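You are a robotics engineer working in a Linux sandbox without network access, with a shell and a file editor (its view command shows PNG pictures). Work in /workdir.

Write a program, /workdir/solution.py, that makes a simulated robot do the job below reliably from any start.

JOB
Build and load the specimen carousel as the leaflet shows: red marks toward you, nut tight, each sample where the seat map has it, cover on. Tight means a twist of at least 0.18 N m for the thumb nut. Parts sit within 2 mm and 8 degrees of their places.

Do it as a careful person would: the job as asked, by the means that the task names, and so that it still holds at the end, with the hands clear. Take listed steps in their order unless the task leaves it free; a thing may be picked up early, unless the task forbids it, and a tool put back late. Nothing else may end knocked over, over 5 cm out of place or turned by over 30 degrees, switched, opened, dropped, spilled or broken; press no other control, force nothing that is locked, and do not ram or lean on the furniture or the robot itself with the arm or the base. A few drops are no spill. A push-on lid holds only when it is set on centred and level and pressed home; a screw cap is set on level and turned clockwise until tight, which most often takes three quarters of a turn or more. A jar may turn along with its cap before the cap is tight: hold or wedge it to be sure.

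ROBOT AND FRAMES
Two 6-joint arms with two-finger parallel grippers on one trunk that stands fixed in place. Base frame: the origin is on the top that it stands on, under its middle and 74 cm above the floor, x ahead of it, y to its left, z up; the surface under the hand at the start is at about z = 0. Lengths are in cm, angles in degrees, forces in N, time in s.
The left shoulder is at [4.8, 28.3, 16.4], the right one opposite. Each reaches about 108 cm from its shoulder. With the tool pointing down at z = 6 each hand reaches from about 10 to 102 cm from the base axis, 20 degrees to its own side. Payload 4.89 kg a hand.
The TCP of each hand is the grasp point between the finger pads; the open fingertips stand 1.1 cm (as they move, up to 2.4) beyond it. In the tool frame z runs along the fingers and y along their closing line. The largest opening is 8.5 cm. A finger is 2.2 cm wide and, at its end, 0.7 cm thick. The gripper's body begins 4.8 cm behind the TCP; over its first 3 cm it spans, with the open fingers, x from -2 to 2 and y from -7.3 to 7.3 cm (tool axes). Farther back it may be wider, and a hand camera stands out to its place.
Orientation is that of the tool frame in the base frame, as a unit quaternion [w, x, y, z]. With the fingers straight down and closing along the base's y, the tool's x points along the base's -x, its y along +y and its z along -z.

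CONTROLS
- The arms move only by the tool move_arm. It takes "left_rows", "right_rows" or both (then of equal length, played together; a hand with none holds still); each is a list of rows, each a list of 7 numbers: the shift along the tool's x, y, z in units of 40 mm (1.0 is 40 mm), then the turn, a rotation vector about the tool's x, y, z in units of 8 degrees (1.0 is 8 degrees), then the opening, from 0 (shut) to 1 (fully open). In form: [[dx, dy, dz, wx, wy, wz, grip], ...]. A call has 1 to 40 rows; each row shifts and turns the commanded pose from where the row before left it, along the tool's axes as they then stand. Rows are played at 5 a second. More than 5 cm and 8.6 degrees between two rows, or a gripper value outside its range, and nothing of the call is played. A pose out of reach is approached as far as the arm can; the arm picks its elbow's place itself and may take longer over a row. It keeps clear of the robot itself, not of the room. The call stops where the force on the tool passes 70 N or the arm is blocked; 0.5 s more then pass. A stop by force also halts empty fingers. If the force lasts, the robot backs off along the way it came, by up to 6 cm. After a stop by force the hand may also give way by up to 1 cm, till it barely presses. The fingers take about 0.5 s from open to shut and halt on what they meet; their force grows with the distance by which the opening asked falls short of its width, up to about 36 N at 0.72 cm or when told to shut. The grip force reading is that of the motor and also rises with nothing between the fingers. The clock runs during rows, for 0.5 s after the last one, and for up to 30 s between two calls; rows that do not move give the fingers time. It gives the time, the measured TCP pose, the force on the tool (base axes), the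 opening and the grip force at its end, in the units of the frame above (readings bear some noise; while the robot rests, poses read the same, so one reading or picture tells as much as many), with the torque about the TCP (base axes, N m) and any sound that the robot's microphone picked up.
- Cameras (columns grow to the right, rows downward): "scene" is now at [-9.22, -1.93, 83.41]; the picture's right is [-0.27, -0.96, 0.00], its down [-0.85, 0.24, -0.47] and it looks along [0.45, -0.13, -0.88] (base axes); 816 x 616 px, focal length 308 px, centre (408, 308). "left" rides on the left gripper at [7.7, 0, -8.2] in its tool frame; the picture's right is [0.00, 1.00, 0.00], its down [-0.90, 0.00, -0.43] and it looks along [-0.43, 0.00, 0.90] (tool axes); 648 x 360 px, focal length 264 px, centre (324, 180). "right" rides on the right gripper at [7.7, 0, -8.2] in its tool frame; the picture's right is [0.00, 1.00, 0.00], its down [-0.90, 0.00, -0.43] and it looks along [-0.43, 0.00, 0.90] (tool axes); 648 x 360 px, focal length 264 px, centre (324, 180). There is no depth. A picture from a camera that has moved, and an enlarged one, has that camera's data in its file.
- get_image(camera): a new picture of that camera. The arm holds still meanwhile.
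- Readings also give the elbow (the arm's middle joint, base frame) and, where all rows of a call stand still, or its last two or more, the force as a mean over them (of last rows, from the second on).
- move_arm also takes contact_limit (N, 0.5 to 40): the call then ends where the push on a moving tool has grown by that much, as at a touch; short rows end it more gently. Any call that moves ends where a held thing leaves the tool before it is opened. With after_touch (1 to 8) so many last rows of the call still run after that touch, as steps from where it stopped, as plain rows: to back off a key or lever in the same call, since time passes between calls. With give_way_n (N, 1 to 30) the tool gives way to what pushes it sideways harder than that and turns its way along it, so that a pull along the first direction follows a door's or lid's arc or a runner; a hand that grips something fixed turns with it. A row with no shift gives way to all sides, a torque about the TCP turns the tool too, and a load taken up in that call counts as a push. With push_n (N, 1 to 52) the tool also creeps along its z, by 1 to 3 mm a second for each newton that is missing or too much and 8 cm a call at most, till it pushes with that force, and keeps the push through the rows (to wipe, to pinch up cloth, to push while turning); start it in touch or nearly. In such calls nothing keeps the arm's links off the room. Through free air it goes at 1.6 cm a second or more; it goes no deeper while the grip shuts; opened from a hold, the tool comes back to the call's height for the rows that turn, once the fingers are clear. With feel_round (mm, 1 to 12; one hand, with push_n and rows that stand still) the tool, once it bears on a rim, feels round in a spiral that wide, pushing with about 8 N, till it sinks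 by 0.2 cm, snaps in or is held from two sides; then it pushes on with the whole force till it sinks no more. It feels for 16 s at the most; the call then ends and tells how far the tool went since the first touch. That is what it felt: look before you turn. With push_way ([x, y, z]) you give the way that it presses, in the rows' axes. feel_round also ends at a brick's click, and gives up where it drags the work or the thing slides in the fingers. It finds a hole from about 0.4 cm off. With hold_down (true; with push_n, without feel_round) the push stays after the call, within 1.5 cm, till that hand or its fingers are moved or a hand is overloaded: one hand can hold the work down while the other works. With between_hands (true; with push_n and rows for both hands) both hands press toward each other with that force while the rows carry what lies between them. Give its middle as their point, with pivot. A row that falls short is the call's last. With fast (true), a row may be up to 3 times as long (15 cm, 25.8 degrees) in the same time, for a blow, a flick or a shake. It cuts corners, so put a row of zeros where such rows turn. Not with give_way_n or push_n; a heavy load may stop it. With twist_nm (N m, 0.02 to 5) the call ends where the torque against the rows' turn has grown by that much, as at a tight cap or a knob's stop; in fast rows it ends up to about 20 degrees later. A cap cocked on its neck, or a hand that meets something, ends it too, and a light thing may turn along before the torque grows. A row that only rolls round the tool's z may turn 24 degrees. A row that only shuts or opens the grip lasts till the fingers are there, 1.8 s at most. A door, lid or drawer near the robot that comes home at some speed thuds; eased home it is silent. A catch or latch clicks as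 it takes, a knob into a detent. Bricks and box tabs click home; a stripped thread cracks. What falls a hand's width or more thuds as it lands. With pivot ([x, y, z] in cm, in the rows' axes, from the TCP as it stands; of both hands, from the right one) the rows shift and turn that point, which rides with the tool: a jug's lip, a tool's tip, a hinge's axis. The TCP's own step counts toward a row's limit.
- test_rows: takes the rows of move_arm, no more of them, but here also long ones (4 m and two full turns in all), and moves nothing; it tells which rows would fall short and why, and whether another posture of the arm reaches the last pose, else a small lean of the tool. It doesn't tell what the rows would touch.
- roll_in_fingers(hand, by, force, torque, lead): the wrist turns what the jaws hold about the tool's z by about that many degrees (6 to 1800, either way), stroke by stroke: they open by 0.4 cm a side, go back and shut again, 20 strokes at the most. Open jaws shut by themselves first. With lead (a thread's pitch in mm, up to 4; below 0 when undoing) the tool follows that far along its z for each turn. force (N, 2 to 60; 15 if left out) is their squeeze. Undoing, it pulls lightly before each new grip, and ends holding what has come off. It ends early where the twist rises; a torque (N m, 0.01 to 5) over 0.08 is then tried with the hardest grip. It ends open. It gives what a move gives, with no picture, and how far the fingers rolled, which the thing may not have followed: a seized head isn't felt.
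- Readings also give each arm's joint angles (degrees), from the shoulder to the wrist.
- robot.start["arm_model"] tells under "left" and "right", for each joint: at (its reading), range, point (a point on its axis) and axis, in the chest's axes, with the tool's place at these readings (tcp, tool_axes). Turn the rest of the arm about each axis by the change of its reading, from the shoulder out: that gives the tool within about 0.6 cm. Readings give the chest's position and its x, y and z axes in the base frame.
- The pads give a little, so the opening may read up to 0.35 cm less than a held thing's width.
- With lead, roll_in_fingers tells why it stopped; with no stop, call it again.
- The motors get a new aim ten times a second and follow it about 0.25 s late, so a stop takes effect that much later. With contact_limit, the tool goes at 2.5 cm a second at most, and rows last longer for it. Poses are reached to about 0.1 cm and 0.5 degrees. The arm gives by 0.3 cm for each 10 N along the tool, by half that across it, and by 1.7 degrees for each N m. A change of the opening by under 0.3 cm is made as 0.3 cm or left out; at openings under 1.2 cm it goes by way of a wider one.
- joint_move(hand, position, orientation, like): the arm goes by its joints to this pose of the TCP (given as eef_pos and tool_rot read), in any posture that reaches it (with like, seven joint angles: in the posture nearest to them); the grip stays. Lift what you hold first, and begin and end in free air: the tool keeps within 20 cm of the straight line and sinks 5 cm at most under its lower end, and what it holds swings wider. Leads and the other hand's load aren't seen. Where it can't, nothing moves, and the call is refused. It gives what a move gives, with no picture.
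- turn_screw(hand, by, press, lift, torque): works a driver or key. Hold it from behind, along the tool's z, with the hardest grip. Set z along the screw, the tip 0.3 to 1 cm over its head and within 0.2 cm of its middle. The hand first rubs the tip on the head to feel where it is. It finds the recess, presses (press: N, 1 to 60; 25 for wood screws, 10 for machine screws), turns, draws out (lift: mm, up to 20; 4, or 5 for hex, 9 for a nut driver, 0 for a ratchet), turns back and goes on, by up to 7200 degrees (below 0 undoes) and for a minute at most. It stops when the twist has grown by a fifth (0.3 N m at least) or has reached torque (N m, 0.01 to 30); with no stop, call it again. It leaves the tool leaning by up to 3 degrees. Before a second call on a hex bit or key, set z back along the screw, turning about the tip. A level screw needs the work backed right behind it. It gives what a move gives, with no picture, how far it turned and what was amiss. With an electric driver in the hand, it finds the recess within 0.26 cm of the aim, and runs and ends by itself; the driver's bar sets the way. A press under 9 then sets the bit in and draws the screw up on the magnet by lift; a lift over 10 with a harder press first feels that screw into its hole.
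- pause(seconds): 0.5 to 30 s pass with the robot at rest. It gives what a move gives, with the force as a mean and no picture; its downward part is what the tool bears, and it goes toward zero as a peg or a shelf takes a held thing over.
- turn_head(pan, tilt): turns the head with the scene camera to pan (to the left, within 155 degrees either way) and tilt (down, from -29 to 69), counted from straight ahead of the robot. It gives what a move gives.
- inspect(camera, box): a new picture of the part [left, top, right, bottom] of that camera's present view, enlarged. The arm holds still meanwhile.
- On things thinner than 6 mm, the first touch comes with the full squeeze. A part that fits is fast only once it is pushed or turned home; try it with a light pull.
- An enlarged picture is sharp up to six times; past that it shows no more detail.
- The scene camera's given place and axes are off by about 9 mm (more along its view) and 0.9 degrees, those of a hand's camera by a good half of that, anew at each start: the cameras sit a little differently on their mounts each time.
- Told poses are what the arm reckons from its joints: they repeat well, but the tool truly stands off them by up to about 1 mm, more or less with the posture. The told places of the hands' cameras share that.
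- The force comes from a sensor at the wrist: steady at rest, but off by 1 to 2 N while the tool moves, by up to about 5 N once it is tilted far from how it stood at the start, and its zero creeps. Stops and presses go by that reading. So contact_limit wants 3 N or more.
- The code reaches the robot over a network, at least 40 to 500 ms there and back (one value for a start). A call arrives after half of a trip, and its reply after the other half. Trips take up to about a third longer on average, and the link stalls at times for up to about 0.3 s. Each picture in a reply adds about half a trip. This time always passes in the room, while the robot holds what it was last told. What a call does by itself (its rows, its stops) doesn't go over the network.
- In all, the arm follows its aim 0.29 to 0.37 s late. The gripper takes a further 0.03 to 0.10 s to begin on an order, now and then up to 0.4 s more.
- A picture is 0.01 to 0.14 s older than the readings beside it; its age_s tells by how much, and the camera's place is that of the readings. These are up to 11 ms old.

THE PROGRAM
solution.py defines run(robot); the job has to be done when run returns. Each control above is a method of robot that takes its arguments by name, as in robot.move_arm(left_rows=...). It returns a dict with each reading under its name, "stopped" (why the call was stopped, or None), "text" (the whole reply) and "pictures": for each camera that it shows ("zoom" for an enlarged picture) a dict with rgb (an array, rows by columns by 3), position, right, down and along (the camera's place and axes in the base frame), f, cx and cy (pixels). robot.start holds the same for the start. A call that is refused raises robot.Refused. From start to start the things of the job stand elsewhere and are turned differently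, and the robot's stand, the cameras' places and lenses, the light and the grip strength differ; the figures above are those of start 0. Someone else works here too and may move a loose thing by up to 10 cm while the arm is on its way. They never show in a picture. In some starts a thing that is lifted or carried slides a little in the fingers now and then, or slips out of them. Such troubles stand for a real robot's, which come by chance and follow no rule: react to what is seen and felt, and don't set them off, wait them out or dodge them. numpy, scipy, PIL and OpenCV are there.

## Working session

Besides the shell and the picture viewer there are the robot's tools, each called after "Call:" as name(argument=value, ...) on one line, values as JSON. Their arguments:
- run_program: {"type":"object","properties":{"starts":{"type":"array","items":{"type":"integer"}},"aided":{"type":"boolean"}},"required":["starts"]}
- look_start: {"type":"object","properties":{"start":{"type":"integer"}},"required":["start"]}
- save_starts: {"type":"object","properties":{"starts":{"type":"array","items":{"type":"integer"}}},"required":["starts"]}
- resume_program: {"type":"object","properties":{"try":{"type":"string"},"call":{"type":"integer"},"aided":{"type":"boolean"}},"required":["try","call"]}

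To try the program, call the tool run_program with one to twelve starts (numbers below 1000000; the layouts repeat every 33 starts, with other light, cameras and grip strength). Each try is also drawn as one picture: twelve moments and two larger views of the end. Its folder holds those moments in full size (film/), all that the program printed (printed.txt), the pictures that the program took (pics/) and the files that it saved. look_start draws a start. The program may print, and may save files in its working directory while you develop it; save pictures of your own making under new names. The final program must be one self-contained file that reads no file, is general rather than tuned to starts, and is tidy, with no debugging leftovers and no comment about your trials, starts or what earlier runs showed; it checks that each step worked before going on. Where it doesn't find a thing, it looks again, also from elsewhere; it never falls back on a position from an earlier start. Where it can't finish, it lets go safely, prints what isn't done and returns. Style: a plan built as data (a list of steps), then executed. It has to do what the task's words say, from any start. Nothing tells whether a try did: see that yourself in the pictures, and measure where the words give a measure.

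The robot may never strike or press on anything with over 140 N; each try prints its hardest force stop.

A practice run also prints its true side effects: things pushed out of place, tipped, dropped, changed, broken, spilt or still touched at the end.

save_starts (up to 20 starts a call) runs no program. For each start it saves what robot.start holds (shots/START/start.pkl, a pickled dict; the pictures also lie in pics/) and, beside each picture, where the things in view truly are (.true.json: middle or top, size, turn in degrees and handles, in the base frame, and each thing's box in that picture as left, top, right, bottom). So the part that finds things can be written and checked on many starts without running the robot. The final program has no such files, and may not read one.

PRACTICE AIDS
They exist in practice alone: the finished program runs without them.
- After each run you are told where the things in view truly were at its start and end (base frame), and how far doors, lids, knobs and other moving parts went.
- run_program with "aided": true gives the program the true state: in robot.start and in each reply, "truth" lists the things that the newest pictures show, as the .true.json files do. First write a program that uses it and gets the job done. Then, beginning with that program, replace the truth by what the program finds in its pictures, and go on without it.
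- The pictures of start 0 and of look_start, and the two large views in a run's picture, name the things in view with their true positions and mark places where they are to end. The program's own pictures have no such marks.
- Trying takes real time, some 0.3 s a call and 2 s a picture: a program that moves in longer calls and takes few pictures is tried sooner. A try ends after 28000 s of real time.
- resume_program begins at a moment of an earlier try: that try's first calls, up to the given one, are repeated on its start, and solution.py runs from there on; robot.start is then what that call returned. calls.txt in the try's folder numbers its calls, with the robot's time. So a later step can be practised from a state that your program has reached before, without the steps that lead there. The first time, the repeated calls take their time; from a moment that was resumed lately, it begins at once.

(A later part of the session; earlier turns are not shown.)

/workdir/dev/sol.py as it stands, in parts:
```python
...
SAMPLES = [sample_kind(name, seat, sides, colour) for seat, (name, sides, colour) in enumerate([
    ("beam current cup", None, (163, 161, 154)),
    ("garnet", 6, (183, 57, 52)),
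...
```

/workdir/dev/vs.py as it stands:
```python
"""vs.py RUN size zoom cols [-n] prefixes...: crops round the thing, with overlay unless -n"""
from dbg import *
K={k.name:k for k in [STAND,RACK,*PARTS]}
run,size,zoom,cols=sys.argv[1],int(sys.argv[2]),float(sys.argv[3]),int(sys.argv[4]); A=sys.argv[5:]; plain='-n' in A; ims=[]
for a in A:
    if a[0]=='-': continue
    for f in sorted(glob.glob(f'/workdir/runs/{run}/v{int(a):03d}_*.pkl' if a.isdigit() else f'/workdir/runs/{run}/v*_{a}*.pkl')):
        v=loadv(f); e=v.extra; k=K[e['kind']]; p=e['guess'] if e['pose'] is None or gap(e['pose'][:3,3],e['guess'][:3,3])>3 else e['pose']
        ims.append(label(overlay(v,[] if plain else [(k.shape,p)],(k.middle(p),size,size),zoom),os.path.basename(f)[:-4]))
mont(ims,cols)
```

```bash
cd /workdir/runs; L(){ awk -F'[][]' -v a=$2 -v b=$3 '$2>=a && $2<=b' 056_start$1/log.txt | grep -v "lower\|measure\|STOP\|SOUND\|TRUE" | cut -c1-125 | sed 's/beam current //; s/pitch/p/; s/## Setback://' ; }; echo 46; L 46 455 730 | grep "MOVE\|found\|DROP\|exam" | head -24; echo 48; L 48 778 1012 | head -20; echo 52; L 52 760 925 | head -12; cd ../dev; python3 vs.py 056_start38 420 0.8 4 -n 62 63 74; cp /tmp/m0.png /tmp/m1.png;  python3 vs.py 056_start46 420 0.8 4 -n 91 124 125; python3 -c "
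import cv2,numpy as np
cv2.imwrite('/tmp/m0.png',np.vstack([cv2.imread('/tmp/m1.png'),cv2.imread('/tmp/m0.png')]))"
```

```text
46
[459] ## Done DROP thumb nut row 9/11 at [75.  5. 13.]
[463] found [('thumb nut', [78.6, 1.9, 7.5], 180)]
[463] MOVE thumb nut left [78.6  1.9  7.5] tilt 180 p 139 cost 0.6 -> [83. 22.  2.]
[481] examine v069_ethumbnut d [-0.02  0.16 -0.  ] r [-0.  0.  0.] ag 0.83 tilt 180 thum:0.4 grap:4.9
[503] MOVE thumb nut left [83.6 22.2  1.4] tilt 100 p 90 cost 5.0 -> [83. 22.  2.]
[507] examine v070_ethumbnut d [-0.06 -0.43 -0.2 ] r [10. -4.  0.] ag 0.79 tilt 89 thum:1.2 grap:6.0
[525] MOVE thumb nut left [83.6 22.1  1.4] tilt 100 p 90 cost 5.0 -> [83. 22.  2.]
[529] examine v071_ethumbnut d [-0.28 -0.06 -0.18] r [ 8.7 -6.4  0. ] ag 0.79 tilt 89 thum:1.3 grap:5.8
[547] MOVE thumb nut left [83.6 22.1  1.4] tilt 100 p 90 cost 5.0 -> [83. 22.  2.]
[550] examine v072_ethumbnut d [-0.33  0.03 -0.15] r [12.9  0.4  0. ] ag 0.78 tilt 89 thum:1.2 grap:5.3
[568] MOVE thumb nut left [83.6 22.2  1.4] tilt 100 p 90 cost 5.0 -> [83. 22.  2.]
[574] examine v073_ethumbnut d [-0.27 -0.18 -0.15] r [11.   0.4 -0. ] ag 0.79 tilt 91 thum:0.8 slee:4.8
[592] MOVE thumb nut left [83.6 22.1  1.3] tilt 100 p 90 cost 5.0 -> [83. 22.  2.]
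[597] examine v074_ethumbnut d [ 0.04  0.21 -0.05] r [14.9  3.6  0. ] ag 0.76 tilt 89 thum:1.0 slee:5.6
[597] MOVE thumb nut left [83.6 22.2  1.3] tilt 89 p 90 cost 5.0 -> [83. 22.  1.]
[604] examine v075_ethumbnut d [-0.04 -0.01  0.04] r [ 1.2 -2.5  0. ] ag 0.72 tilt 92 thum:0.5 slee:3.7
[622] MOVE thumb nut left [83.6 22.1  1.3] tilt 89 p 90 cost 5.0 -> [83. 22.  1.]
[626] examine v076_ethumbnut d [ 0.21  0.33 -0.01] r [-15.1  -0.3  -0. ] ag 0.75 tilt 89 thum:0.9 grap:5.0
[626] MOVE thumb nut left [83.7 22.3  1.3] tilt 89 p 90 cost 5.0 -> [83. 22.  1.]
[632] examine v077_ethumbnut d [ 0.01 -0.01 -0.  ] r [ 0.1  0.1 -0. ] ag 0.76 tilt 89 thum:1.0 grap:5.2
[650] MOVE thumb nut left [83.6 22.1  1.3] tilt 90 p 90 cost 5.0 -> [83. 23.  1.]
[656] examine v078_ethumbnut d [ 0.01 -0.03  0.04] r [-0.2 -1.5 -0. ] ag 0.75 tilt 91 thum:1.2 grap:5.0
[673] MOVE thumb nut left [83.6 22.1  1.3] tilt 90 p 90 cost 5.0 -> [83. 23.  1.]
[677] examine v079_ethumbnut d [-0.13 -0.4   0.01] r [34.3 23.2 -0. ] ag 0.75 tilt 91 thum:0.6 slee:4.6
48
[782] ## Done DROP cup row 3/13 at [ 31. -11.  14.]
[782]  the cup slipped out of the fingers
[783] explore ['cup'] [27.6 -7.8 13.2]
[972] found [('cup', [49.4, 34.6, 0.9], 58)]
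[972] MOVE cup right [49.4 34.6  0.9] tilt 58 p 90 cost 8.9 -> [42. 44.  0.]
[986] examine v106_ebeamcurrent d [ 0.71 -0.07  0.68] r [ 0.1 35.9 -0. ] ag 0.55 tilt 94 garn:0.9 fluo:0.9
[990] examine v107_ebeamcurrent d [ 1.87 -0.14 -1.04] r [ -0.  -94.2   0. ] ag 0.27 tilt 0 thum:0.6 mala:0.9
[990]  no way to grip the cup
[994] examine v108_ebeamcurrent d [-0.02  0.1   0.  ] r [0. 0. 0.] ag 0.30 tilt 0 thum:0.6 slee:0.8
[994]  no way to grip the cup
[998] examine v109_ebeamcurrent d [0.89 1.07 0.74] r [ -1.8 -77.    0. ] ag 0.98 tilt 77 beam:0.4 alum:1.2
[998]  no way to grip the cup
[1010] examine v110_ebeamcurrent GONE thum:0.6 slee:1.8
[1010]  no way to grip the cup
[1010] explore ['cup'] [50.9 35.6  1. ]
52
[764] ## Done DROP alumina row 3/34 at [ 36. -21.  14.]
[764]  the alumina slipped out of the fingers
[765] explore ['alumina'] [ 35.5 -20.4  13.6]
[898] found [('alumina', [26.6, -11.4, 2.2], 115)]
[898] MOVE alumina left [ 26.6 -11.4   2.2] tilt 115 p 82 cost 0.1 -> [ 31. -22.   0.]
[910] examine v100_ealumina d [ 0.41  0.66 -1.18] r [-6.3  0.1  0. ] ag 0.65 tilt 109 beam:0.8 alum:1.0
[916] examine v101_ealumina d [ 0.71  0.01 -0.01] r [-0.3 -0.1 -0. ] ag 0.65 tilt 109 beam:0.8 alum:1.0
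[916]  no way to grip the alumina
[921] examine v102_ealumina d [-0.    0.   -0.01] r [-0.3 -0.1 -0. ] ag 0.64 tilt 108 beam:0.8 alum:1.0
[921]  no way to grip the alumina
```

View /tmp/m0.png

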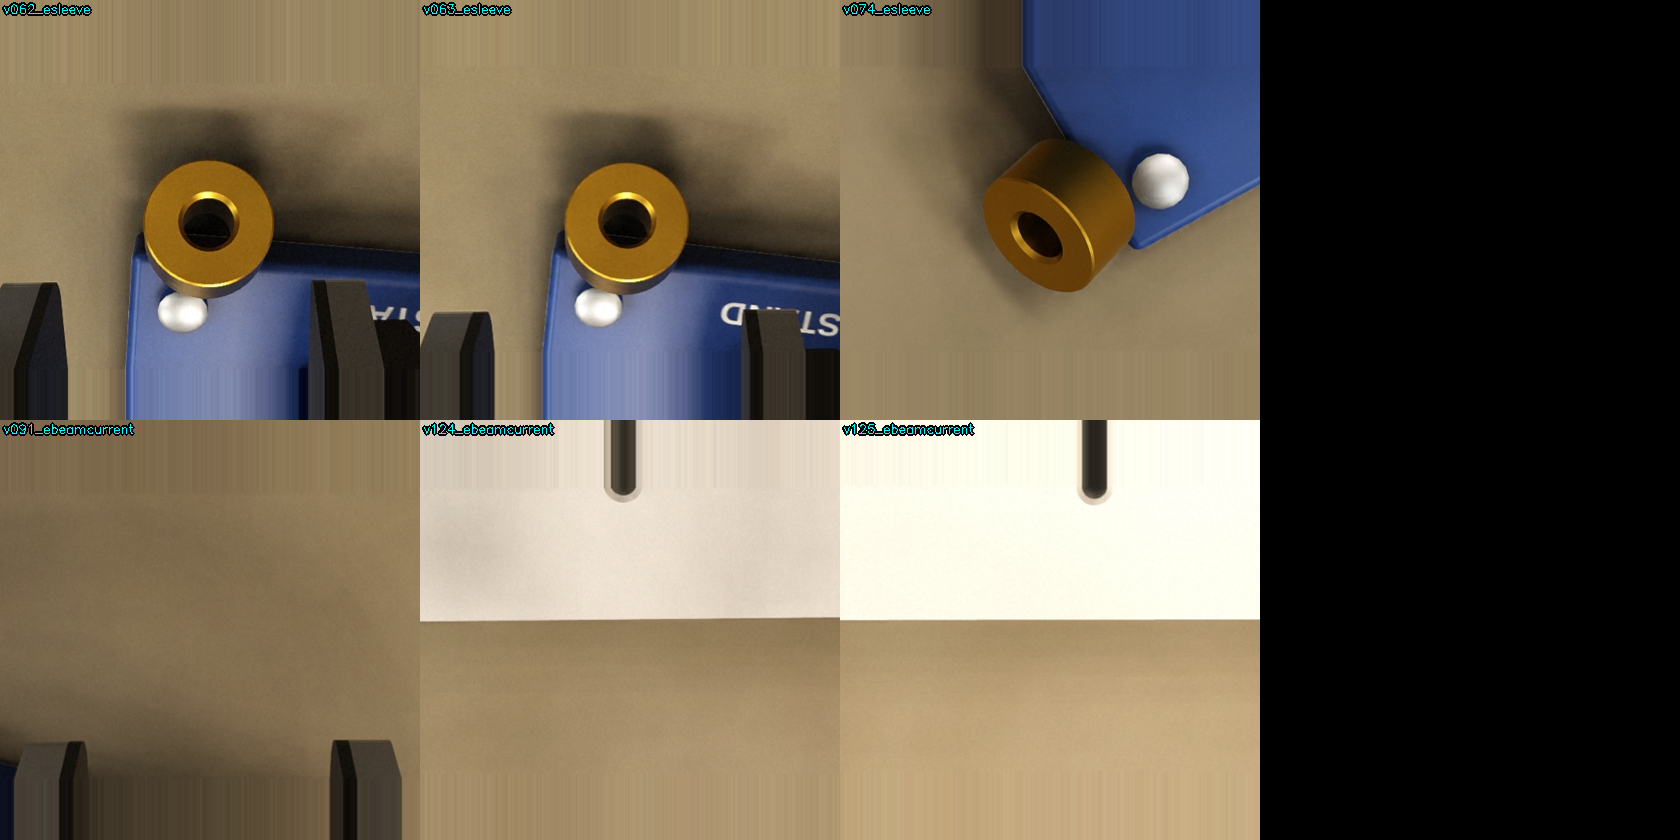

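```bash
cd /workdir/dev;  python3 vs.py 056_start48 420 0.6 4 106 107 109; cp /tmp/m0.png /tmp/m1.png;  python3 vs.py 056_start52 420 0.6 4 100 101 102; python3 -c "
import cv2,numpy as np
cv2.imwrite('/tmp/m2.png',np.hstack([cv2.imread('/tmp/m1.png')[:,:1260],cv2.imread('/tmp/m0.png')[:,:840]]))"; python3 vs.py 056_start38 420 0.8 4 -n 62 63 74; cp /tmp/m0.png /tmp/m1.png;  python3 vs.py 056_start46 420 0.8 4 -n 91 124 125; python3 -c "
import cv2,numpy as np
cv2.imwrite('/tmp/m0.png',np.vstack([cv2.imread('/tmp/m1.png'),cv2.imread('/tmp/m0.png')]))"
```

```text
(no output)
```

```bash
cd /workdir; ls; wc -l src/*.py
```

```text
dev
pics
runs
shots
solution.py
src
start0
    14 src/00_head.py
   193 src/10_geom.py
   229 src/20_shapes.py
   243 src/30_view.py
   163 src/40_arm.py
   111 src/45_route.py
   109 src/50_hand.py
   113 src/55_cell.py
   124 src/65_plan_view.py
   220 src/70_find.py
    61 src/75_survey.py
   316 src/80_moves.py
   355 src/85_skills.py
    91 src/90_plan.py
  2342 total
```

```bash
cd /workdir; cat src/70_find.py
```

```text
# ---------------------------------------------------------------- finding the things

LARGE = [RACK, COVER, TURRET, SHUTTLE]
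FAIR_FIT, SURE_FIT, WORST_FIT = 0.5, 0.66, 2.2
TURRET_MARKS = turret_marks()


def least_fit(kind):
    """The share of its edges that a picture has to show. Many of the turret's and the cover's are faint."""
    return {COVER: 0.38, TURRET: 0.41}.get(kind, FAIR_FIT)


def is_flat(pose):
    return abs(pose[2, 2]) > 0.985


def settle(view, kind, pose, reach=0.15, rise=0.001):
    """The pose fitted to the view; rise is how far its height may be off."""
    swing = (0.01, 0.01, 15 if kind.period else 0.01) if is_flat(pose) else (15, 15, 15)
    return fit(view, kind.shape, pose, reach, (1, 1, rise), swing)


def floor_at(cell, point, kind):
    """The height of what lies under the point, and whether that has holes for a sample's pin."""
    tops = [(solid.top, thing in (RACK, TURRET))
            for thing, pose in cell.where.items() if thing in (STAND, *LARGE) and thing is not kind
            for solid in thing.solids(pose) if solid.distance(np.array([[*point[:2], solid.pose[2, 3]]]))[0] < 0]
    return max(tops, default=(0.0, False))


def on_floor(cell, view, kind, pose):
    """The pose moved along the line of sight to the floor that suits its apparent size best."""
    free = settle(view, kind, pose, rise=0.7)
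    sight, foot = kind.middle(free) - view.eye, kind.outside(free)[:, 2].min()
    options = []
    for level, holed in {floor_at(cell, view.eye + sight * share, kind) for share in np.linspace(0.6, 1.3, 36)}:
        for sunk in (0.0, 0.8) if holed and kind.is_sample and tilt_of(free) < 5 else (0.0,):
            slid = shifted(free, sight * (level - sunk - foot) / sight[2])
            supported = abs(floor_at(cell, kind.middle(slid), kind)[0] - level) < 0.05
            options.append((abs(level - sunk - foot) + 0.8 * (not supported) - 0.3 * sunk, slid))
    return settle(view, kind, min(options, key=lambda option: option[0])[1], 0.08)


def indexed(view, turret):
    """The turret's pose, turned by whole seats till its marks are where the picture has them."""
    return max(spun(turret, 36), key=lambda turned: agreement(view, TURRET_MARKS, turned, 0.04))


def fallen_poses(view, kind, point, reach):
    """Poses near the point in which a large part may have come down: on the rack, or tilted by what lies under it."""
    sight, spins = point - view.eye, range(0, {SHUTTLE: 360, TURRET: 36}.get(kind, 1), 9)
    for tilt, floor in ((0, RACK_TOP), (9, 0), (19, 0), (30, 0), (42, 0)):
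        middle = point + sight * (floor + kind.height / 2 - point[2]) / sight[2]
        poses = [kind.laid(turn(bearing(side), tilt) @ turn(UP, spin), middle, floor)
                 for side in range(0, 360 if tilt else 1, 30) for spin in spins]
        pose = search(view, kind.shape, poses, reach + 0.5, 0.16)
        pose = fit(view, kind.shape, pose, 0.4, (1, 1, 0.5), (10, 10, 10 if kind.period else 0.01))
        if tilt_of(pose) > 3 or pose[2, 3] > RACK_TOP / 2:
            yield pose


def recognise(cell, view, kind, point, reach):
    """The pose in which the view shows such a thing near the point, if it shows one at all."""
    floor = max(0.0, point[2] - kind.height / 2)
    rough = [search(view, kind.shape, [kind.laid(rotation, point, floor) for rotation in rotations], reach, 0.08)
             for rotations in kind.rests]
    poses = [settle(view, kind, pose, 0.2, 0.3 if kind in SMALL else 0.001) for pose in rough]
    if kind in cell.last_seen and kind in (SHUTTLE, TURRET, COVER) and agreement(view, kind.shape, poses[0]) < least_fit(kind) + 0.25:
        poses += fallen_poses(view, kind, point, reach)
    pose = max(poses, key=lambda pose: evidence(view, kind.shape, pose))
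    return on_floor(cell, view, kind, pose) if kind in SMALL else indexed(view, pose) if kind is TURRET else pose


def colour_of(view, kind, pose):
    """The colour of a small thing's top, or of a sample's crystal; None where that is hidden."""
    rings = ((0.45, SAMPLE_TOP), (0.45, SAMPLE_TOP - 0.4)) if kind.is_sample else ((0.8, kind.height),)
    points = place(pose, np.vstack([np.c_[circle(radius, 16), np.full(16, z)] for radius, z in rings]))
    shown = view.behind(kind.shape.blockers(pose, 0.08)[:2] * kind.is_sample).shows(points)
    return np.median(view.colours(points[shown], 1.5), axis=0) / view.cast if shown.sum() >= 6 else None


def colour_misfit(colour, kind):
    """About 1 where the colour is as far from the kind's own as the light can make it. Metal may be bright or dark."""
    if colour is None:
        return 0.6
    both = np.array([colour, kind.colour], float)
    levels = both.max(1) + 20
    seen, own = both @ np.exp(2j * np.pi * np.arange(3) / 3) / levels
    hue, shade = np.angle(seen / own) * math.sqrt(abs(seen * own)), math.log(levels[0] / levels[1])
    return math.hypot(hue / 0.12, (abs(seen) - abs(own)) / 0.25, shade / (1.1 if kind in (CUP, SLEEVE) else 0.55))


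def shows_hole(view, pose):
    """Whether a sample's top is dark in the middle, as the cup's is; None where the top doesn't show."""
    inner, outer = (place(pose, np.c_[circle(radius, 12), np.full(12, SAMPLE_TOP)]) for radius in (0.1, 0.45))
    if unit(view.eye - inner[0]) @ pose[:3, 2] < 0.35 or not view.shows(inner).all():
        return None
    return bool(np.median(view.colours(inner)) < 0.65 * np.median(view.colours(outer)))


class Finding:
    """A small thing in a view: for each kind that it might be, its pose and how badly it would fit."""

    def __init__(self, cell, view, point, reach):
        shapes = {kind.shape: kind for kind in SMALL}
        poses = {shape: recognise(cell, view, kind, point, reach) for shape, kind in shapes.items()}
        weights = {shape: evidence(view, shape, pose) for shape, pose in poses.items()}
        best = max(weights, key=weights.get)
        self.clarity, self.middle = agreement(view, best, poses[best]), shapes[best].middle(poses[best])
        colour = colour_of(view, shapes[best], poses[best])
        hole = shows_hole(view, poses[best]) if shapes[best].is_sample else None
        self.poses = {kind: poses[kind.shape] for kind in SMALL}
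        self.misfits = {kind: 0.5 * (weights[best] - weights[kind.shape]) + 6 * max(0.0, 0.6 - self.clarity)
                        + colour_misfit(colour, kind) + 1.2 * (hole is (kind is not CUP)) for kind in SMALL}


def sure_ones(findings):
    return [finding for finding in findings if finding.clarity > SURE_FIT]


def names_for(cell, findings):
    """Names the findings and the known loose things anew, no name twice: for each kind its pose and its misfits."""
    kinds = [kind for kind in SMALL if kind not in cell.mounted]
    things = [(finding.poses, finding.misfits, None) for finding in findings]
    things += [(dict.fromkeys(kinds, cell.where[kind]), cell.misfits[kind], kind) for kind in kinds if kind in cell.where]
    table = np.array([[misfits[kind] - 0.2 * (kind is name) + 0.3 * (name is not None) for _, misfits, name in things]
                      for kind in kinds]).reshape(len(kinds), len(things))
    return {kinds[row]: (things[column][0][kinds[row]], things[column][1])
            for row, column in zip(*linear_sum_assignment(np.minimum(table, WORST_FIT))) if table[row, column] < WORST_FIT}


def take_note(cell, findings):
    named = names_for(cell, findings)
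    for kind in cell.loose():
        if kind in SMALL:
            cell.lose(kind)
    for kind, (pose, misfits) in named.items():
        cell.where[kind], cell.misfits[kind] = pose, misfits


def note_large(cell, view, kind, point, reach):
    """Notes the thing if the view shows it there. The cover and the turret look alike from afar: the better fit stands."""
    alike = [other for other in (COVER, TURRET) if other not in cell.mounted] if kind in (COVER, TURRET) else [kind]
    sight = point - view.eye
    poses = {other: recognise(cell, view, other, point + sight * (other.height - kind.height) / 2 / sight[2], reach)
             for other in alike}
    best = max(alike, key=lambda other: evidence(view, other.shape, poses[other]))
    boards = [solid for board in BOARDS for solid in board.solids(cell.where[board])]
    in_the_open = solid_gaps(boards, np.array([[*best.middle(poses[best]), 1.5]]))[0] > 0
    if in_the_open and agreement(view, best.shape, poses[best]) > least_fit(best):
        for other in alike:
            if other in cell.where and gap(cell.where[other][:3, 3], poses[best][:3, 3]) < 4:
                cell.lose(other)
        cell.where[best] = poses[best]


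def plan_of(cell, view):
    plan = Plan(view, work_area(cell.where[STAND], PLAN_STEP))
    for kind in set(cell.where) - set(BOARDS):
        plan.erase(kind.shape, cell.where[kind])
    return plan


def sight_large(cell, hand, plan, kind):
    for score, point in plan.spots(kind.shape, 180 * (kind in (RACK, SHUTTLE)), 0.0, 2):
        outside = kind.hull[:, :3] + point * [1, 1, 0]
        if score > 0.17 and kind not in cell.where and plan.view.shows(outside).mean() > 0.6:
            view = cell.look_at(hand, grid(point, [kind.radius] * 2, kind.radius, point[2]).reshape(-1, 3))
            note_large(cell, view, kind, point, 1.2)


def sight_small(cell, hand, plan, findings):
    """Enlarges whatever small thing the plan shows anew, and adds it to the findings."""
    view = plan.view
    spots = plan.spots(SMALL_THING, 0, 0.0, 14)
    for kind in (STAND, COVER) if cell.mounted[:3] != PARTS[:3] else (TURRET, COVER):
        if kind in cell.where:
            spots += [spot for spot in plan.spots(SMALL_THING, 0, cell.where[kind][2, 3] + 3.5 * (kind is not TURRET), 14)
                      if gap(spot[1], cell.where[kind][:3, 3]) < 6]
    for score, point in sorted(spots, key=lambda spot: -spot[0]):
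        known = [kind.middle(pose) for kind, pose in cell.where.items() if kind in SMALL]
        known = np.array([view.eye + 99 * UP, *known, *(finding.middle for finding in sure_ones(findings))])
        beside = segment_gaps(known, view.eye, 1.5 * point - 0.5 * view.eye).min() < 1.5
        if score > 0.2 and not beside and view.resolves_round(point[None], 1.2)[0]:
            finding = Finding(cell, cell.look_at(hand, point, 2.0), point - 0.6 * UP, 1.2)
            if finding.clarity > FAIR_FIT and view.shows(finding.middle)[0] and cdist([finding.middle], known).min() > 1.4:
                alike = [other for other in findings if gap(other.middle, finding.middle) < 1.4]
                findings[:] = [other for other in findings if other not in alike]
                findings.append(max([finding, *alike], key=lambda other: other.clarity))


def explore(cell, around, spread):
    """Looks over the table from place after place, the likeliest first, till nothing is missing."""
    area = work_area(cell.where[STAND], 2).reshape(-1, 3) + UP
    area = area[solid_gaps(cell.solids(), np.c_[area + 2 * UP, np.zeros(len(area))] + [0, 0, 4.5, 0]) > 0]
    belief = (1 + np.sum(((area - around)[:, :2] / spread) ** 2, 1)) ** -1.5
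    nearness = np.exp(-0.5 * (cdist(area, area) / 14) ** 2)
    dice, findings, eyes = np.random.default_rng(cell.setbacks), [], []
    for _ in range(20):
        patch = belief * nearness[np.argmax(nearness @ belief)]
        points = area[dice.choice(len(area), 120, p=patch / patch.sum())]
        hand = cell.bring_camera(points, 34, cell.hands, [eye for eye in eyes if gap(eye, points.mean(0)) < 25])
        if hand is None:
            belief *= 1 - 0.9 * patch / patch.max()
            continue
        view = cell.furnished(hand, hand.picture())
        for kind in LARGE:
            if kind in cell.missing():
                sight_large(cell, hand, plan_of(cell, view), kind)
        if set(cell.missing()) & set(SMALL):
            sight_small(cell, hand, plan_of(cell, view), findings)
        if not set(cell.missing()) - set(SMALL) and not set(SMALL) - {*cell.mounted, *names_for(cell, sure_ones(findings))}:
            findings = sure_ones(findings)
            break
        eyes.append(view.eye)
        view = view.behind([solid.blocker(0.3) for kind in set(cell.mounted) & {TURRET} for solid in kind.solids(cell.where[kind])])
        belief *= np.where(view.resolves_round(area + UP, 1.6), 0.08, 1 - 0.6 * patch / patch.max())
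    take_note(cell, findings)
    if cell.missing():
        raise Trouble("not to be found: " + ", ".join(kind.name for kind in cell.missing()))
```

```bash
cd /workdir; cat src/80_moves.py
```

```text
# ---------------------------------------------------------------- choosing a move

SPARES_TO_PICK, SPARE_TO_LET_GO = (1.1, 0.6), 0.6
HOVER, STEEPEST_LEAN, HIGHEST_DROP = 5.0, 44.0, 0.42
PITCHES = (0, -12, 12, -24, 24, -33, 33, -41, 41)
SIGHT_LINE = np.array([[7.7 * share, 0, 1.5 - (9.7 + HOVER) * share, 0.7] for share in np.linspace(0.15, 0.9, 9)])
WRIGGLE = [0, *[8, 16, 8, 0, -8, -16, -8, 0] * 4]
RACK_HOLES = [(x, 4.5 * y, RACK_TOP - PIN_TOP) for x in (-2.3, 2.3) for y in range(-2, 3)]
HOLE_PLAY = 0.35


@dataclass(eq=False)
class Grip:
    tool: np.ndarray     # the tool's pose in the part's frame
    width: float
    pitch: float = 0.0   # how far the tool leans from the part's axis
    cost: float = 0.0
    lay: float = None    # the tool's lean for laying the part on the table, where it can't be stood upright
    play: float = 0.35   # how far the width may turn out otherwise
    spare: float = 0.0   # how much wider the fingers open on their way to it

    def fingers(self, spare):
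        return np.vstack([finger_balls(self.width), finger_balls(self.width + spare)])


@dataclass(eq=False)
class Place:
    pose: np.ndarray
    floor: float         # the level that the fingertips can't pass
    onto: Kind = None    # what takes the part up; None for the table
    cost: float = 0.0


@dataclass(eq=False)
class Move:
    hand: Hand
    kind: Kind
    grip: Grip
    place: Place


def backed(tool, by):
    return tool @ pose_of([0, 0, -by])


def twisted(tool, roll):
    return tool @ upright((0, 0, 0), roll)


def lean_of(tool):
    return 180 - tilt_of(tool)


def pinch(level, yaw, pitch, width, deeper=0.0, aside=0.0, cost=0.0, lay=None):
    """The grip whose fingertips reach so much deeper than the level on the part's axis."""
    rotation = tool_down(yaw, pitch)
    point = UP * level + rotation @ [aside, 0, deeper - finger_length(width)]
    return Grip(pose_of(point, rotation), width, pitch, cost + abs(aside) / 2, lay)


def standing_grips(kind, yaws):
    fit = FITS[kind]
    if kind.is_sample:
        return [pinch(fit.level, yaw, 0, fit.width, deeper, 0, cost) for yaw in yaws[0] + np.arange(0, 360, 6)
                for deeper, cost in ((0.35, 0.0), (0.13, 0.5))] + [
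            pinch(fit.level, yaw, pitch, fit.width, 0.2, aside, 0.6 + abs(pitch) / 20)
            for yaw in yaws for pitch in PITCHES for aside in (-0.5, 0, 0.5)]
    widths = {0: 5.4, 90: 4.6, 180: 5.4, 270: 4.6} if kind is SHUTTLE else dict.fromkeys(yaws, fit.width)
    return [pinch(fit.lowest + 0.22 + (1.1 - abs(pitch) / 90) * math.sin(math.radians(abs(pitch))), yaw, pitch, width,
                  0, -pitch / 90, abs(pitch) / 15) for yaw, width in widths.items() for pitch in PITCHES]


def tipping_grips(kind, tilt, yaws):
    """Grips on a thing that lies on its side or top, with which the hand can tip it over to its next rest."""
    fit, rest = FITS[kind], (110 if tilt > 140 else 43) if kind.is_sample else (100 if tilt > 140 else 15)
    return [pinch(fit.level, yaw, sign * (tilt - lean), fit.width, 0.2, aside, abs(lean - 33) / 30, sign * (tilt - lean - rest))
            for yaw in yaws for sign in (-1, 1) for lean in (24, 33, 41) for aside in (-0.7, -0.25, 0, 0.25, 0.7)]


def rough_grips(kind, pose, yaws):
    """Grips at any turn on a thing that lies aslant. They serve only to carry it to a freer spot."""
    width, found = max(FITS[kind].width, 2.2), []
    foot = np.array([*kind.middle(pose)[:2], kind.outside(pose)[:, 2].min()])
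    for yaw, pitch, aside in product(yaws, (0, -22, 22, -40, 40), (-0.6, 0, 0.6)):
        slant = math.sin(math.radians(pitch))
        tips = foot + (0.25 + 1.1 * abs(slant)) * UP + (aside + 0.9 * slant) * bearing(yaw)
        tool = backed(pose_of(tips, tool_down(yaw, pitch)), finger_length(width))
        found.append(Grip(inverse(pose) @ tool, width, 90, 5 + abs(aside) + abs(pitch) / 12, pitch, width - 1))
    return found


def grips(kind, pose):
    """The grips that may serve for the part as it lies."""
    tilt, yaws = tilt_of(pose), heading(pose[2, :2]) + np.arange(0, 360, 15)
    rough = rough_grips(kind, pose, yaws) if kind in SMALL and tilt > 20 else []
    return rough + (tipping_grips(kind, tilt, yaws) if tilt > 65 else standing_grips(kind, yaws))


def joint_travel(first, last):
    return float(np.abs(first - last) @ [1, 1, 1, 0.3, 0.3, 0.5])


def arm_costs(space, *stages):
    """How awkward it is for the arm to pass through the stages, each a list of poses; infinite where it can't."""
    room = np.min([space.rooms(poses) for poses in stages], 0)
    costs = np.where(room > 0.4, np.maximum(0, 2.5 - room) / 2, np.inf)
    for index in np.flatnonzero(np.isfinite(costs)):
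        slack = slack_of(joints_for(space.side, stages[0][index]))
        costs[index] += np.maximum(0, 1 - slack / [10, 10, 8, 15, 15, 25]).sum()
    return costs


def picks(cell, kind, without=(), beside=()):
    """The ways to take the part, as triples of a cost, a hand and a grip, the best first."""
    pose = cell.where[kind]
    solids = cell.solids([kind, *without]) + list(beside)
    options = [grip for grip in grips(kind, pose) if lean_of(pose @ grip.tool) < STEEPEST_LEAN]
    found = []
    for width in {grip.width for grip in options}:
        group = [grip for grip in options if grip.width == width]
        tools = np.array([pose @ grip.tool for grip in group])
        wide, narrow = (np.min([clearances(solids, backed(tools, by), group[0].fingers(spare))
                                for by in (0, 1.5, 3, HOVER)], 0) for spare in SPARES_TO_PICK)
        tight = (wide < 0.3) & (narrow > wide + 0.1) & [grip.play < 0.5 for grip in group]
        for grip, spare in zip(group, np.take(SPARES_TO_PICK, tight)):
            grip.spare = spare
        room = np.where(tight, np.minimum(narrow, 0.3), wide)
        group, tools, room = list(compress(group, room > 0.12)), tools[room > 0.12], room[room > 0.12]
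        if not group:
            continue
        low_view = np.maximum(0, 0.75 - tools[:, 2, :3] @ unit([7.7, 0, -10.5 - HOVER]))
        costs = [grip.cost for grip in group] + 1.5 * np.maximum(0, 0.9 - room) + 5 * low_view
        costs += [4 * max(0.0, 0.2 - lowest_of(tool, finger_balls(width))) for tool in tools]
        costs += np.clip(2 * (0.2 - clearances(solids, tools, SIGHT_LINE)), 0, 1.5)
        for hand in cell.hands:
            space = Space(hand.side, GRIPPER_BODY, solids, cell.other(hand).balls()[:4])
            totals = costs + arm_costs(space, tools, backed(tools, HOVER))
            found += [(total + joint_travel(hand.joints, joints_for(hand.side, tool)) / 600, hand, grip)
                      for total, tool, grip in zip(totals, tools, group) if np.isfinite(total)]
    return sorted(((cost + cell.doubt(), hand, grip) for cost, hand, grip in found), key=lambda entry: entry[0])


def drop_of(place, grip):
    """How far above its place the part still is when the fingertips reach the floor."""
    return max(0.0, place.floor - lowest_of(place.pose @ grip.tool, finger_balls(grip.width)))


def best_place(cell, hand, kind, grip, places, start, without=()):
    """The cost of the best of the places for this grip, and that place."""
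    places = [place for place in places if lean_of(place.pose @ grip.tool) < STEEPEST_LEAN]
    drops = np.array([drop_of(place, grip) for place in places])
    if not places or drops.min() > HIGHEST_DROP:
        return np.inf, None
    solids = cell.solids([kind, *without])
    tools = np.array([lifted(place.pose @ grip.tool, drop + 0.12) for place, drop in zip(places, drops)])
    room = clearances(solids, tools, grip.fingers(SPARE_TO_LET_GO))
    costs = [place.cost for place in places] + 4 * np.maximum(0, 0.45 - room) + 3 * np.maximum(0, drops - 0.2)
    order = []
    for index in np.flatnonzero((room > 0.1) & (drops <= HIGHEST_DROP)):
        joints = joints_for(hand.side, tools[index])
        if joints is not None:
            order.append((costs[index] + joint_travel(start, joints) / 600, index))
    space = Space(hand.side, GRIPPER_BODY, solids, cell.other(hand).balls()[:4])
    best = np.inf, None
    for cost, index in sorted(order):
        if cost > best[0] - 0.1:
            break
        tool = tools[index]
        turns = [twisted(tool, roll) for roll in (-60, 60) if kind is NUT and places[index].onto]
        cost += arm_costs(space, [tool], [lookout(kind, places[index], tool)], *zip(turns))[0]
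        best = min(best, (cost, places[index]), key=lambda entry: entry[0])
    return best


def lookout(kind, place, tool):
    """Where the hand looks at its load and at the place before it sets the load down."""
    fit = FITS[kind]
    return lifted(tool, fit.above) @ pose_of([-fit.aside, 0, 0]) if place.onto else lifted(tool, 2)


def best_move(cell, kind, places_for, without=()):
    """The cheapest way to bring the part to one of the places that its grip allows, or None."""
    least, move, tried = np.inf, None, 0
    for cost, hand, grip in picks(cell, kind, without):
        tried += move is not None
        if cost > least - 0.25 or tried > 60:
            break
        start = joints_for(hand.side, cell.where[kind] @ grip.tool)
        more, place = best_place(cell, hand, kind, grip, places_for(grip), start, without)
        if cost + more < least:
            least, move = cost + more, Move(hand, kind, grip, place)
    return move


def seats(cell, kind):
    """For a grip, the part's places on the carousel."""
    onto = FITS[kind].onto
    seat = cell.where[onto] @ inverse(onto.seat) @ kind.seat
    places = [Place(pose, seat[2, 3] + PIN_TOP * kind.is_sample, onto) for pose in spun(seat, kind.period)]
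    return lambda grip: [] if abs(grip.pitch) > FITS[kind].lean else places


def free_spots(cell, kind, around):
    """Costs and points of clear places on the table, away from the stand."""
    stand = cell.where[STAND]
    points = grid(place(stand, [3, 2.5, 0]), (18, 36), 2, 1.0).reshape(-1, 3)
    tall = [solid for solid in cell.solids([kind]) if solid.top > 0] + [Solid.standing(stand, 0, 9, radius=9)]
    room = np.minimum(solid_gaps(tall, np.c_[points, np.full(len(points), kind.radius)]),
                      cdist(points[:, :2], SHOULDER[:2] * [[1, 1], [1, -1]]).min(1) - 18 - kind.radius)
    costs = np.where(room > 1.2, 0.25 * np.maximum(0, 8 - room) + cdist(points, [around])[:, 0] / 60, np.inf)
    found = []
    while len(found) < 6 and np.isfinite(costs.min()):
        point = points[costs.argmin()]
        found.append((costs.min(), point))
        costs[np.linalg.norm(points - point, axis=1) < 7] = np.inf
    return found


def rack_places(cell, kind):
    """The free holes in the rack that the turret won't overhang."""
    others = [solid for other in cell.loose() for solid in other.solids(cell.where[other])] + [TABLE]
    places = []
    for hole in RACK_HOLES if RACK in cell.where else ():
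        pose = cell.where[RACK] @ pose_of(hole)
        distance = gap(pose[:3, 3], cell.where[STAND][:3, 3])
        if distance > 12 and solid_gaps(others, np.array([[*kind.middle(pose) + 0.5 * UP, 2]]))[0] > 0:
            places += [Place(turned, pose[2, 3] + PIN_TOP, RACK, distance / 40) for turned in spun(pose, 30)]
    return places


def asides(cell, kind, around):
    """For a grip, the places where the part can wait. An upright sample waits in the rack."""
    spots, holes = free_spots(cell, kind, around), rack_places(cell, kind)

    def places_for(grip):
        if grip.lay is None and kind.is_sample:
            return holes
        rotations = [turn(UP, yaw) if grip.lay is None else tool_down(yaw, grip.lay) @ grip.tool[:3, :3].T
                     for yaw in range(0, 360, 30)]
        return [Place(kind.laid(rotation, point, 0.0), 0.0, None, cost) for cost, point in spots for rotation in rotations]

    return places_for


def move_aside(cell, kind):
    """A move that sets the part aside, or first a loose part that hems it in; None if there is none."""
    middle = kind.middle(cell.where[kind])
    near = sorted((other for other in cell.loose() if other is not kind),
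                  key=lambda other: gap(other.middle(cell.where[other]), middle) - other.radius)
    for count in range(6):
        move = best_move(cell, kind, asides(cell, kind, middle), near[:count])
        if move and count:
            other = near[count - 1]
            move = best_move(cell, other, asides(cell, other, 2 * other.middle(cell.where[other]) - middle))
        if move:
            return move
    return None


def move_toward_seat(cell, kind):
    return best_move(cell, kind, seats(cell, kind)) or move_aside(cell, kind)


def nearest_hole(cell, kind):
    return min(place(cell.where[RACK], RACK_HOLES), key=lambda hole: gap(hole, cell.where[kind][:3, 3]))


def is_jammed(cell, kind):
    """Whether the sample has its pin in the rack, but beside the holes."""
    pose = cell.where[kind]
    return (tilt_of(pose) < 5 and gap(nearest_hole(cell, kind), pose[:3, 3]) > HOLE_PLAY
            and RACK.solids(cell.where[RACK])[0].distance(pose[None, :3, 3])[0] < -0.4)


def bearings_on_rack(cell, hand, tool, way):
    """Poses in which the other hand can hold the rack down while the tool pushes that way, the best in line first."""
    helper = cell.other(hand)
    points = place(cell.where[RACK], grid((0, 0), np.subtract(RACK_HALF, 1.2), 1.0, RACK_TOP + 0.3).reshape(-1, 3))
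    turns = [pose_of(rotation=tool_down(yaw, pitch)) for yaw in range(0, 360, 30) for pitch in (-36, -24, 24, 36)]
    turns = [backed(turned, finger_length(SURVEY_OPENING)) for turned in turns]
    turns = [lifted(turned, -lowest_of(turned, hand_balls(SURVEY_OPENING))) for turned in turns]
    busy = [backed(tool, HOVER), shifted(tool, unit(way)), twisted(tool, min(WRIGGLE)), twisted(tool, max(WRIGGLE))]
    space = Space(helper.side, hand_balls(SURVEY_OPENING), cell.solids([RACK]), cell.space(hand, hand_balls(3)).arm_balls(busy))
    for point in sorted(points, key=lambda point: abs(np.cross(way, point - tool[:3, 3])[2])):
        if gap(point, tool[:3, 3]) > 6:
            poses = np.array([shifted(turned, point) for turned in turns])
            costs = arm_costs(space, poses, backed(poses, 4))
            if np.isfinite(costs.min()):
                yield poses[costs.argmin()]


def move_to_loosen(cell, kind):
    """A grip on the jammed sample's crystal that closes toward the hole and leaves room for both hands, or None."""
    pose = cell.where[kind]
    way = (nearest_hole(cell, kind) - pose[:3, 3]) * [1, 1, 0]
    hands = cell.hands[::-1] if pose[1, 3] > cell.where[RACK][1, 3] else cell.hands
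    for slant, hand, side in product((0, 20, -20), hands, (-90, 90)):
        grip = pinch(DISC_TOP + 0.07, heading(way) - yaw_of(pose) + side + slant, 0, 1.4)
        grip.spare, tool = 1.4, pose @ grip.tool
        space = cell.space(hand, hand_balls(2), [kind], parked=True)
        if (space.room([twisted(tool, roll) for roll in set(WRIGGLE)]) > 0.3
                and next(bearings_on_rack(cell, hand, tool, way), None) is not None):
            return Move(hand, kind, grip, Place(shifted(pose, way), RACK_TOP, RACK))
    return None


def would_be_covered(cell, kind):
    """Whether the loaded turret would keep the hands from the part."""
    stand = cell.where[STAND]
    distance = gap(kind.middle(cell.where[kind]), stand[:3, 3]) - TURRET.radius - kind.radius
    if not 1 < distance < 12:
        return distance <= 1
    carousel = Solid.standing(stand, TURRET_LEVEL, NUT.seat[2, 3] + NUT_TOP, radius=TURRET.radius)
    before, after = (min((cost for cost, *_ in picks(cell, kind, cell.loose(), beside)), default=9.0)
                     for beside in ((), [carousel]))
    return after > before + 0.8
```

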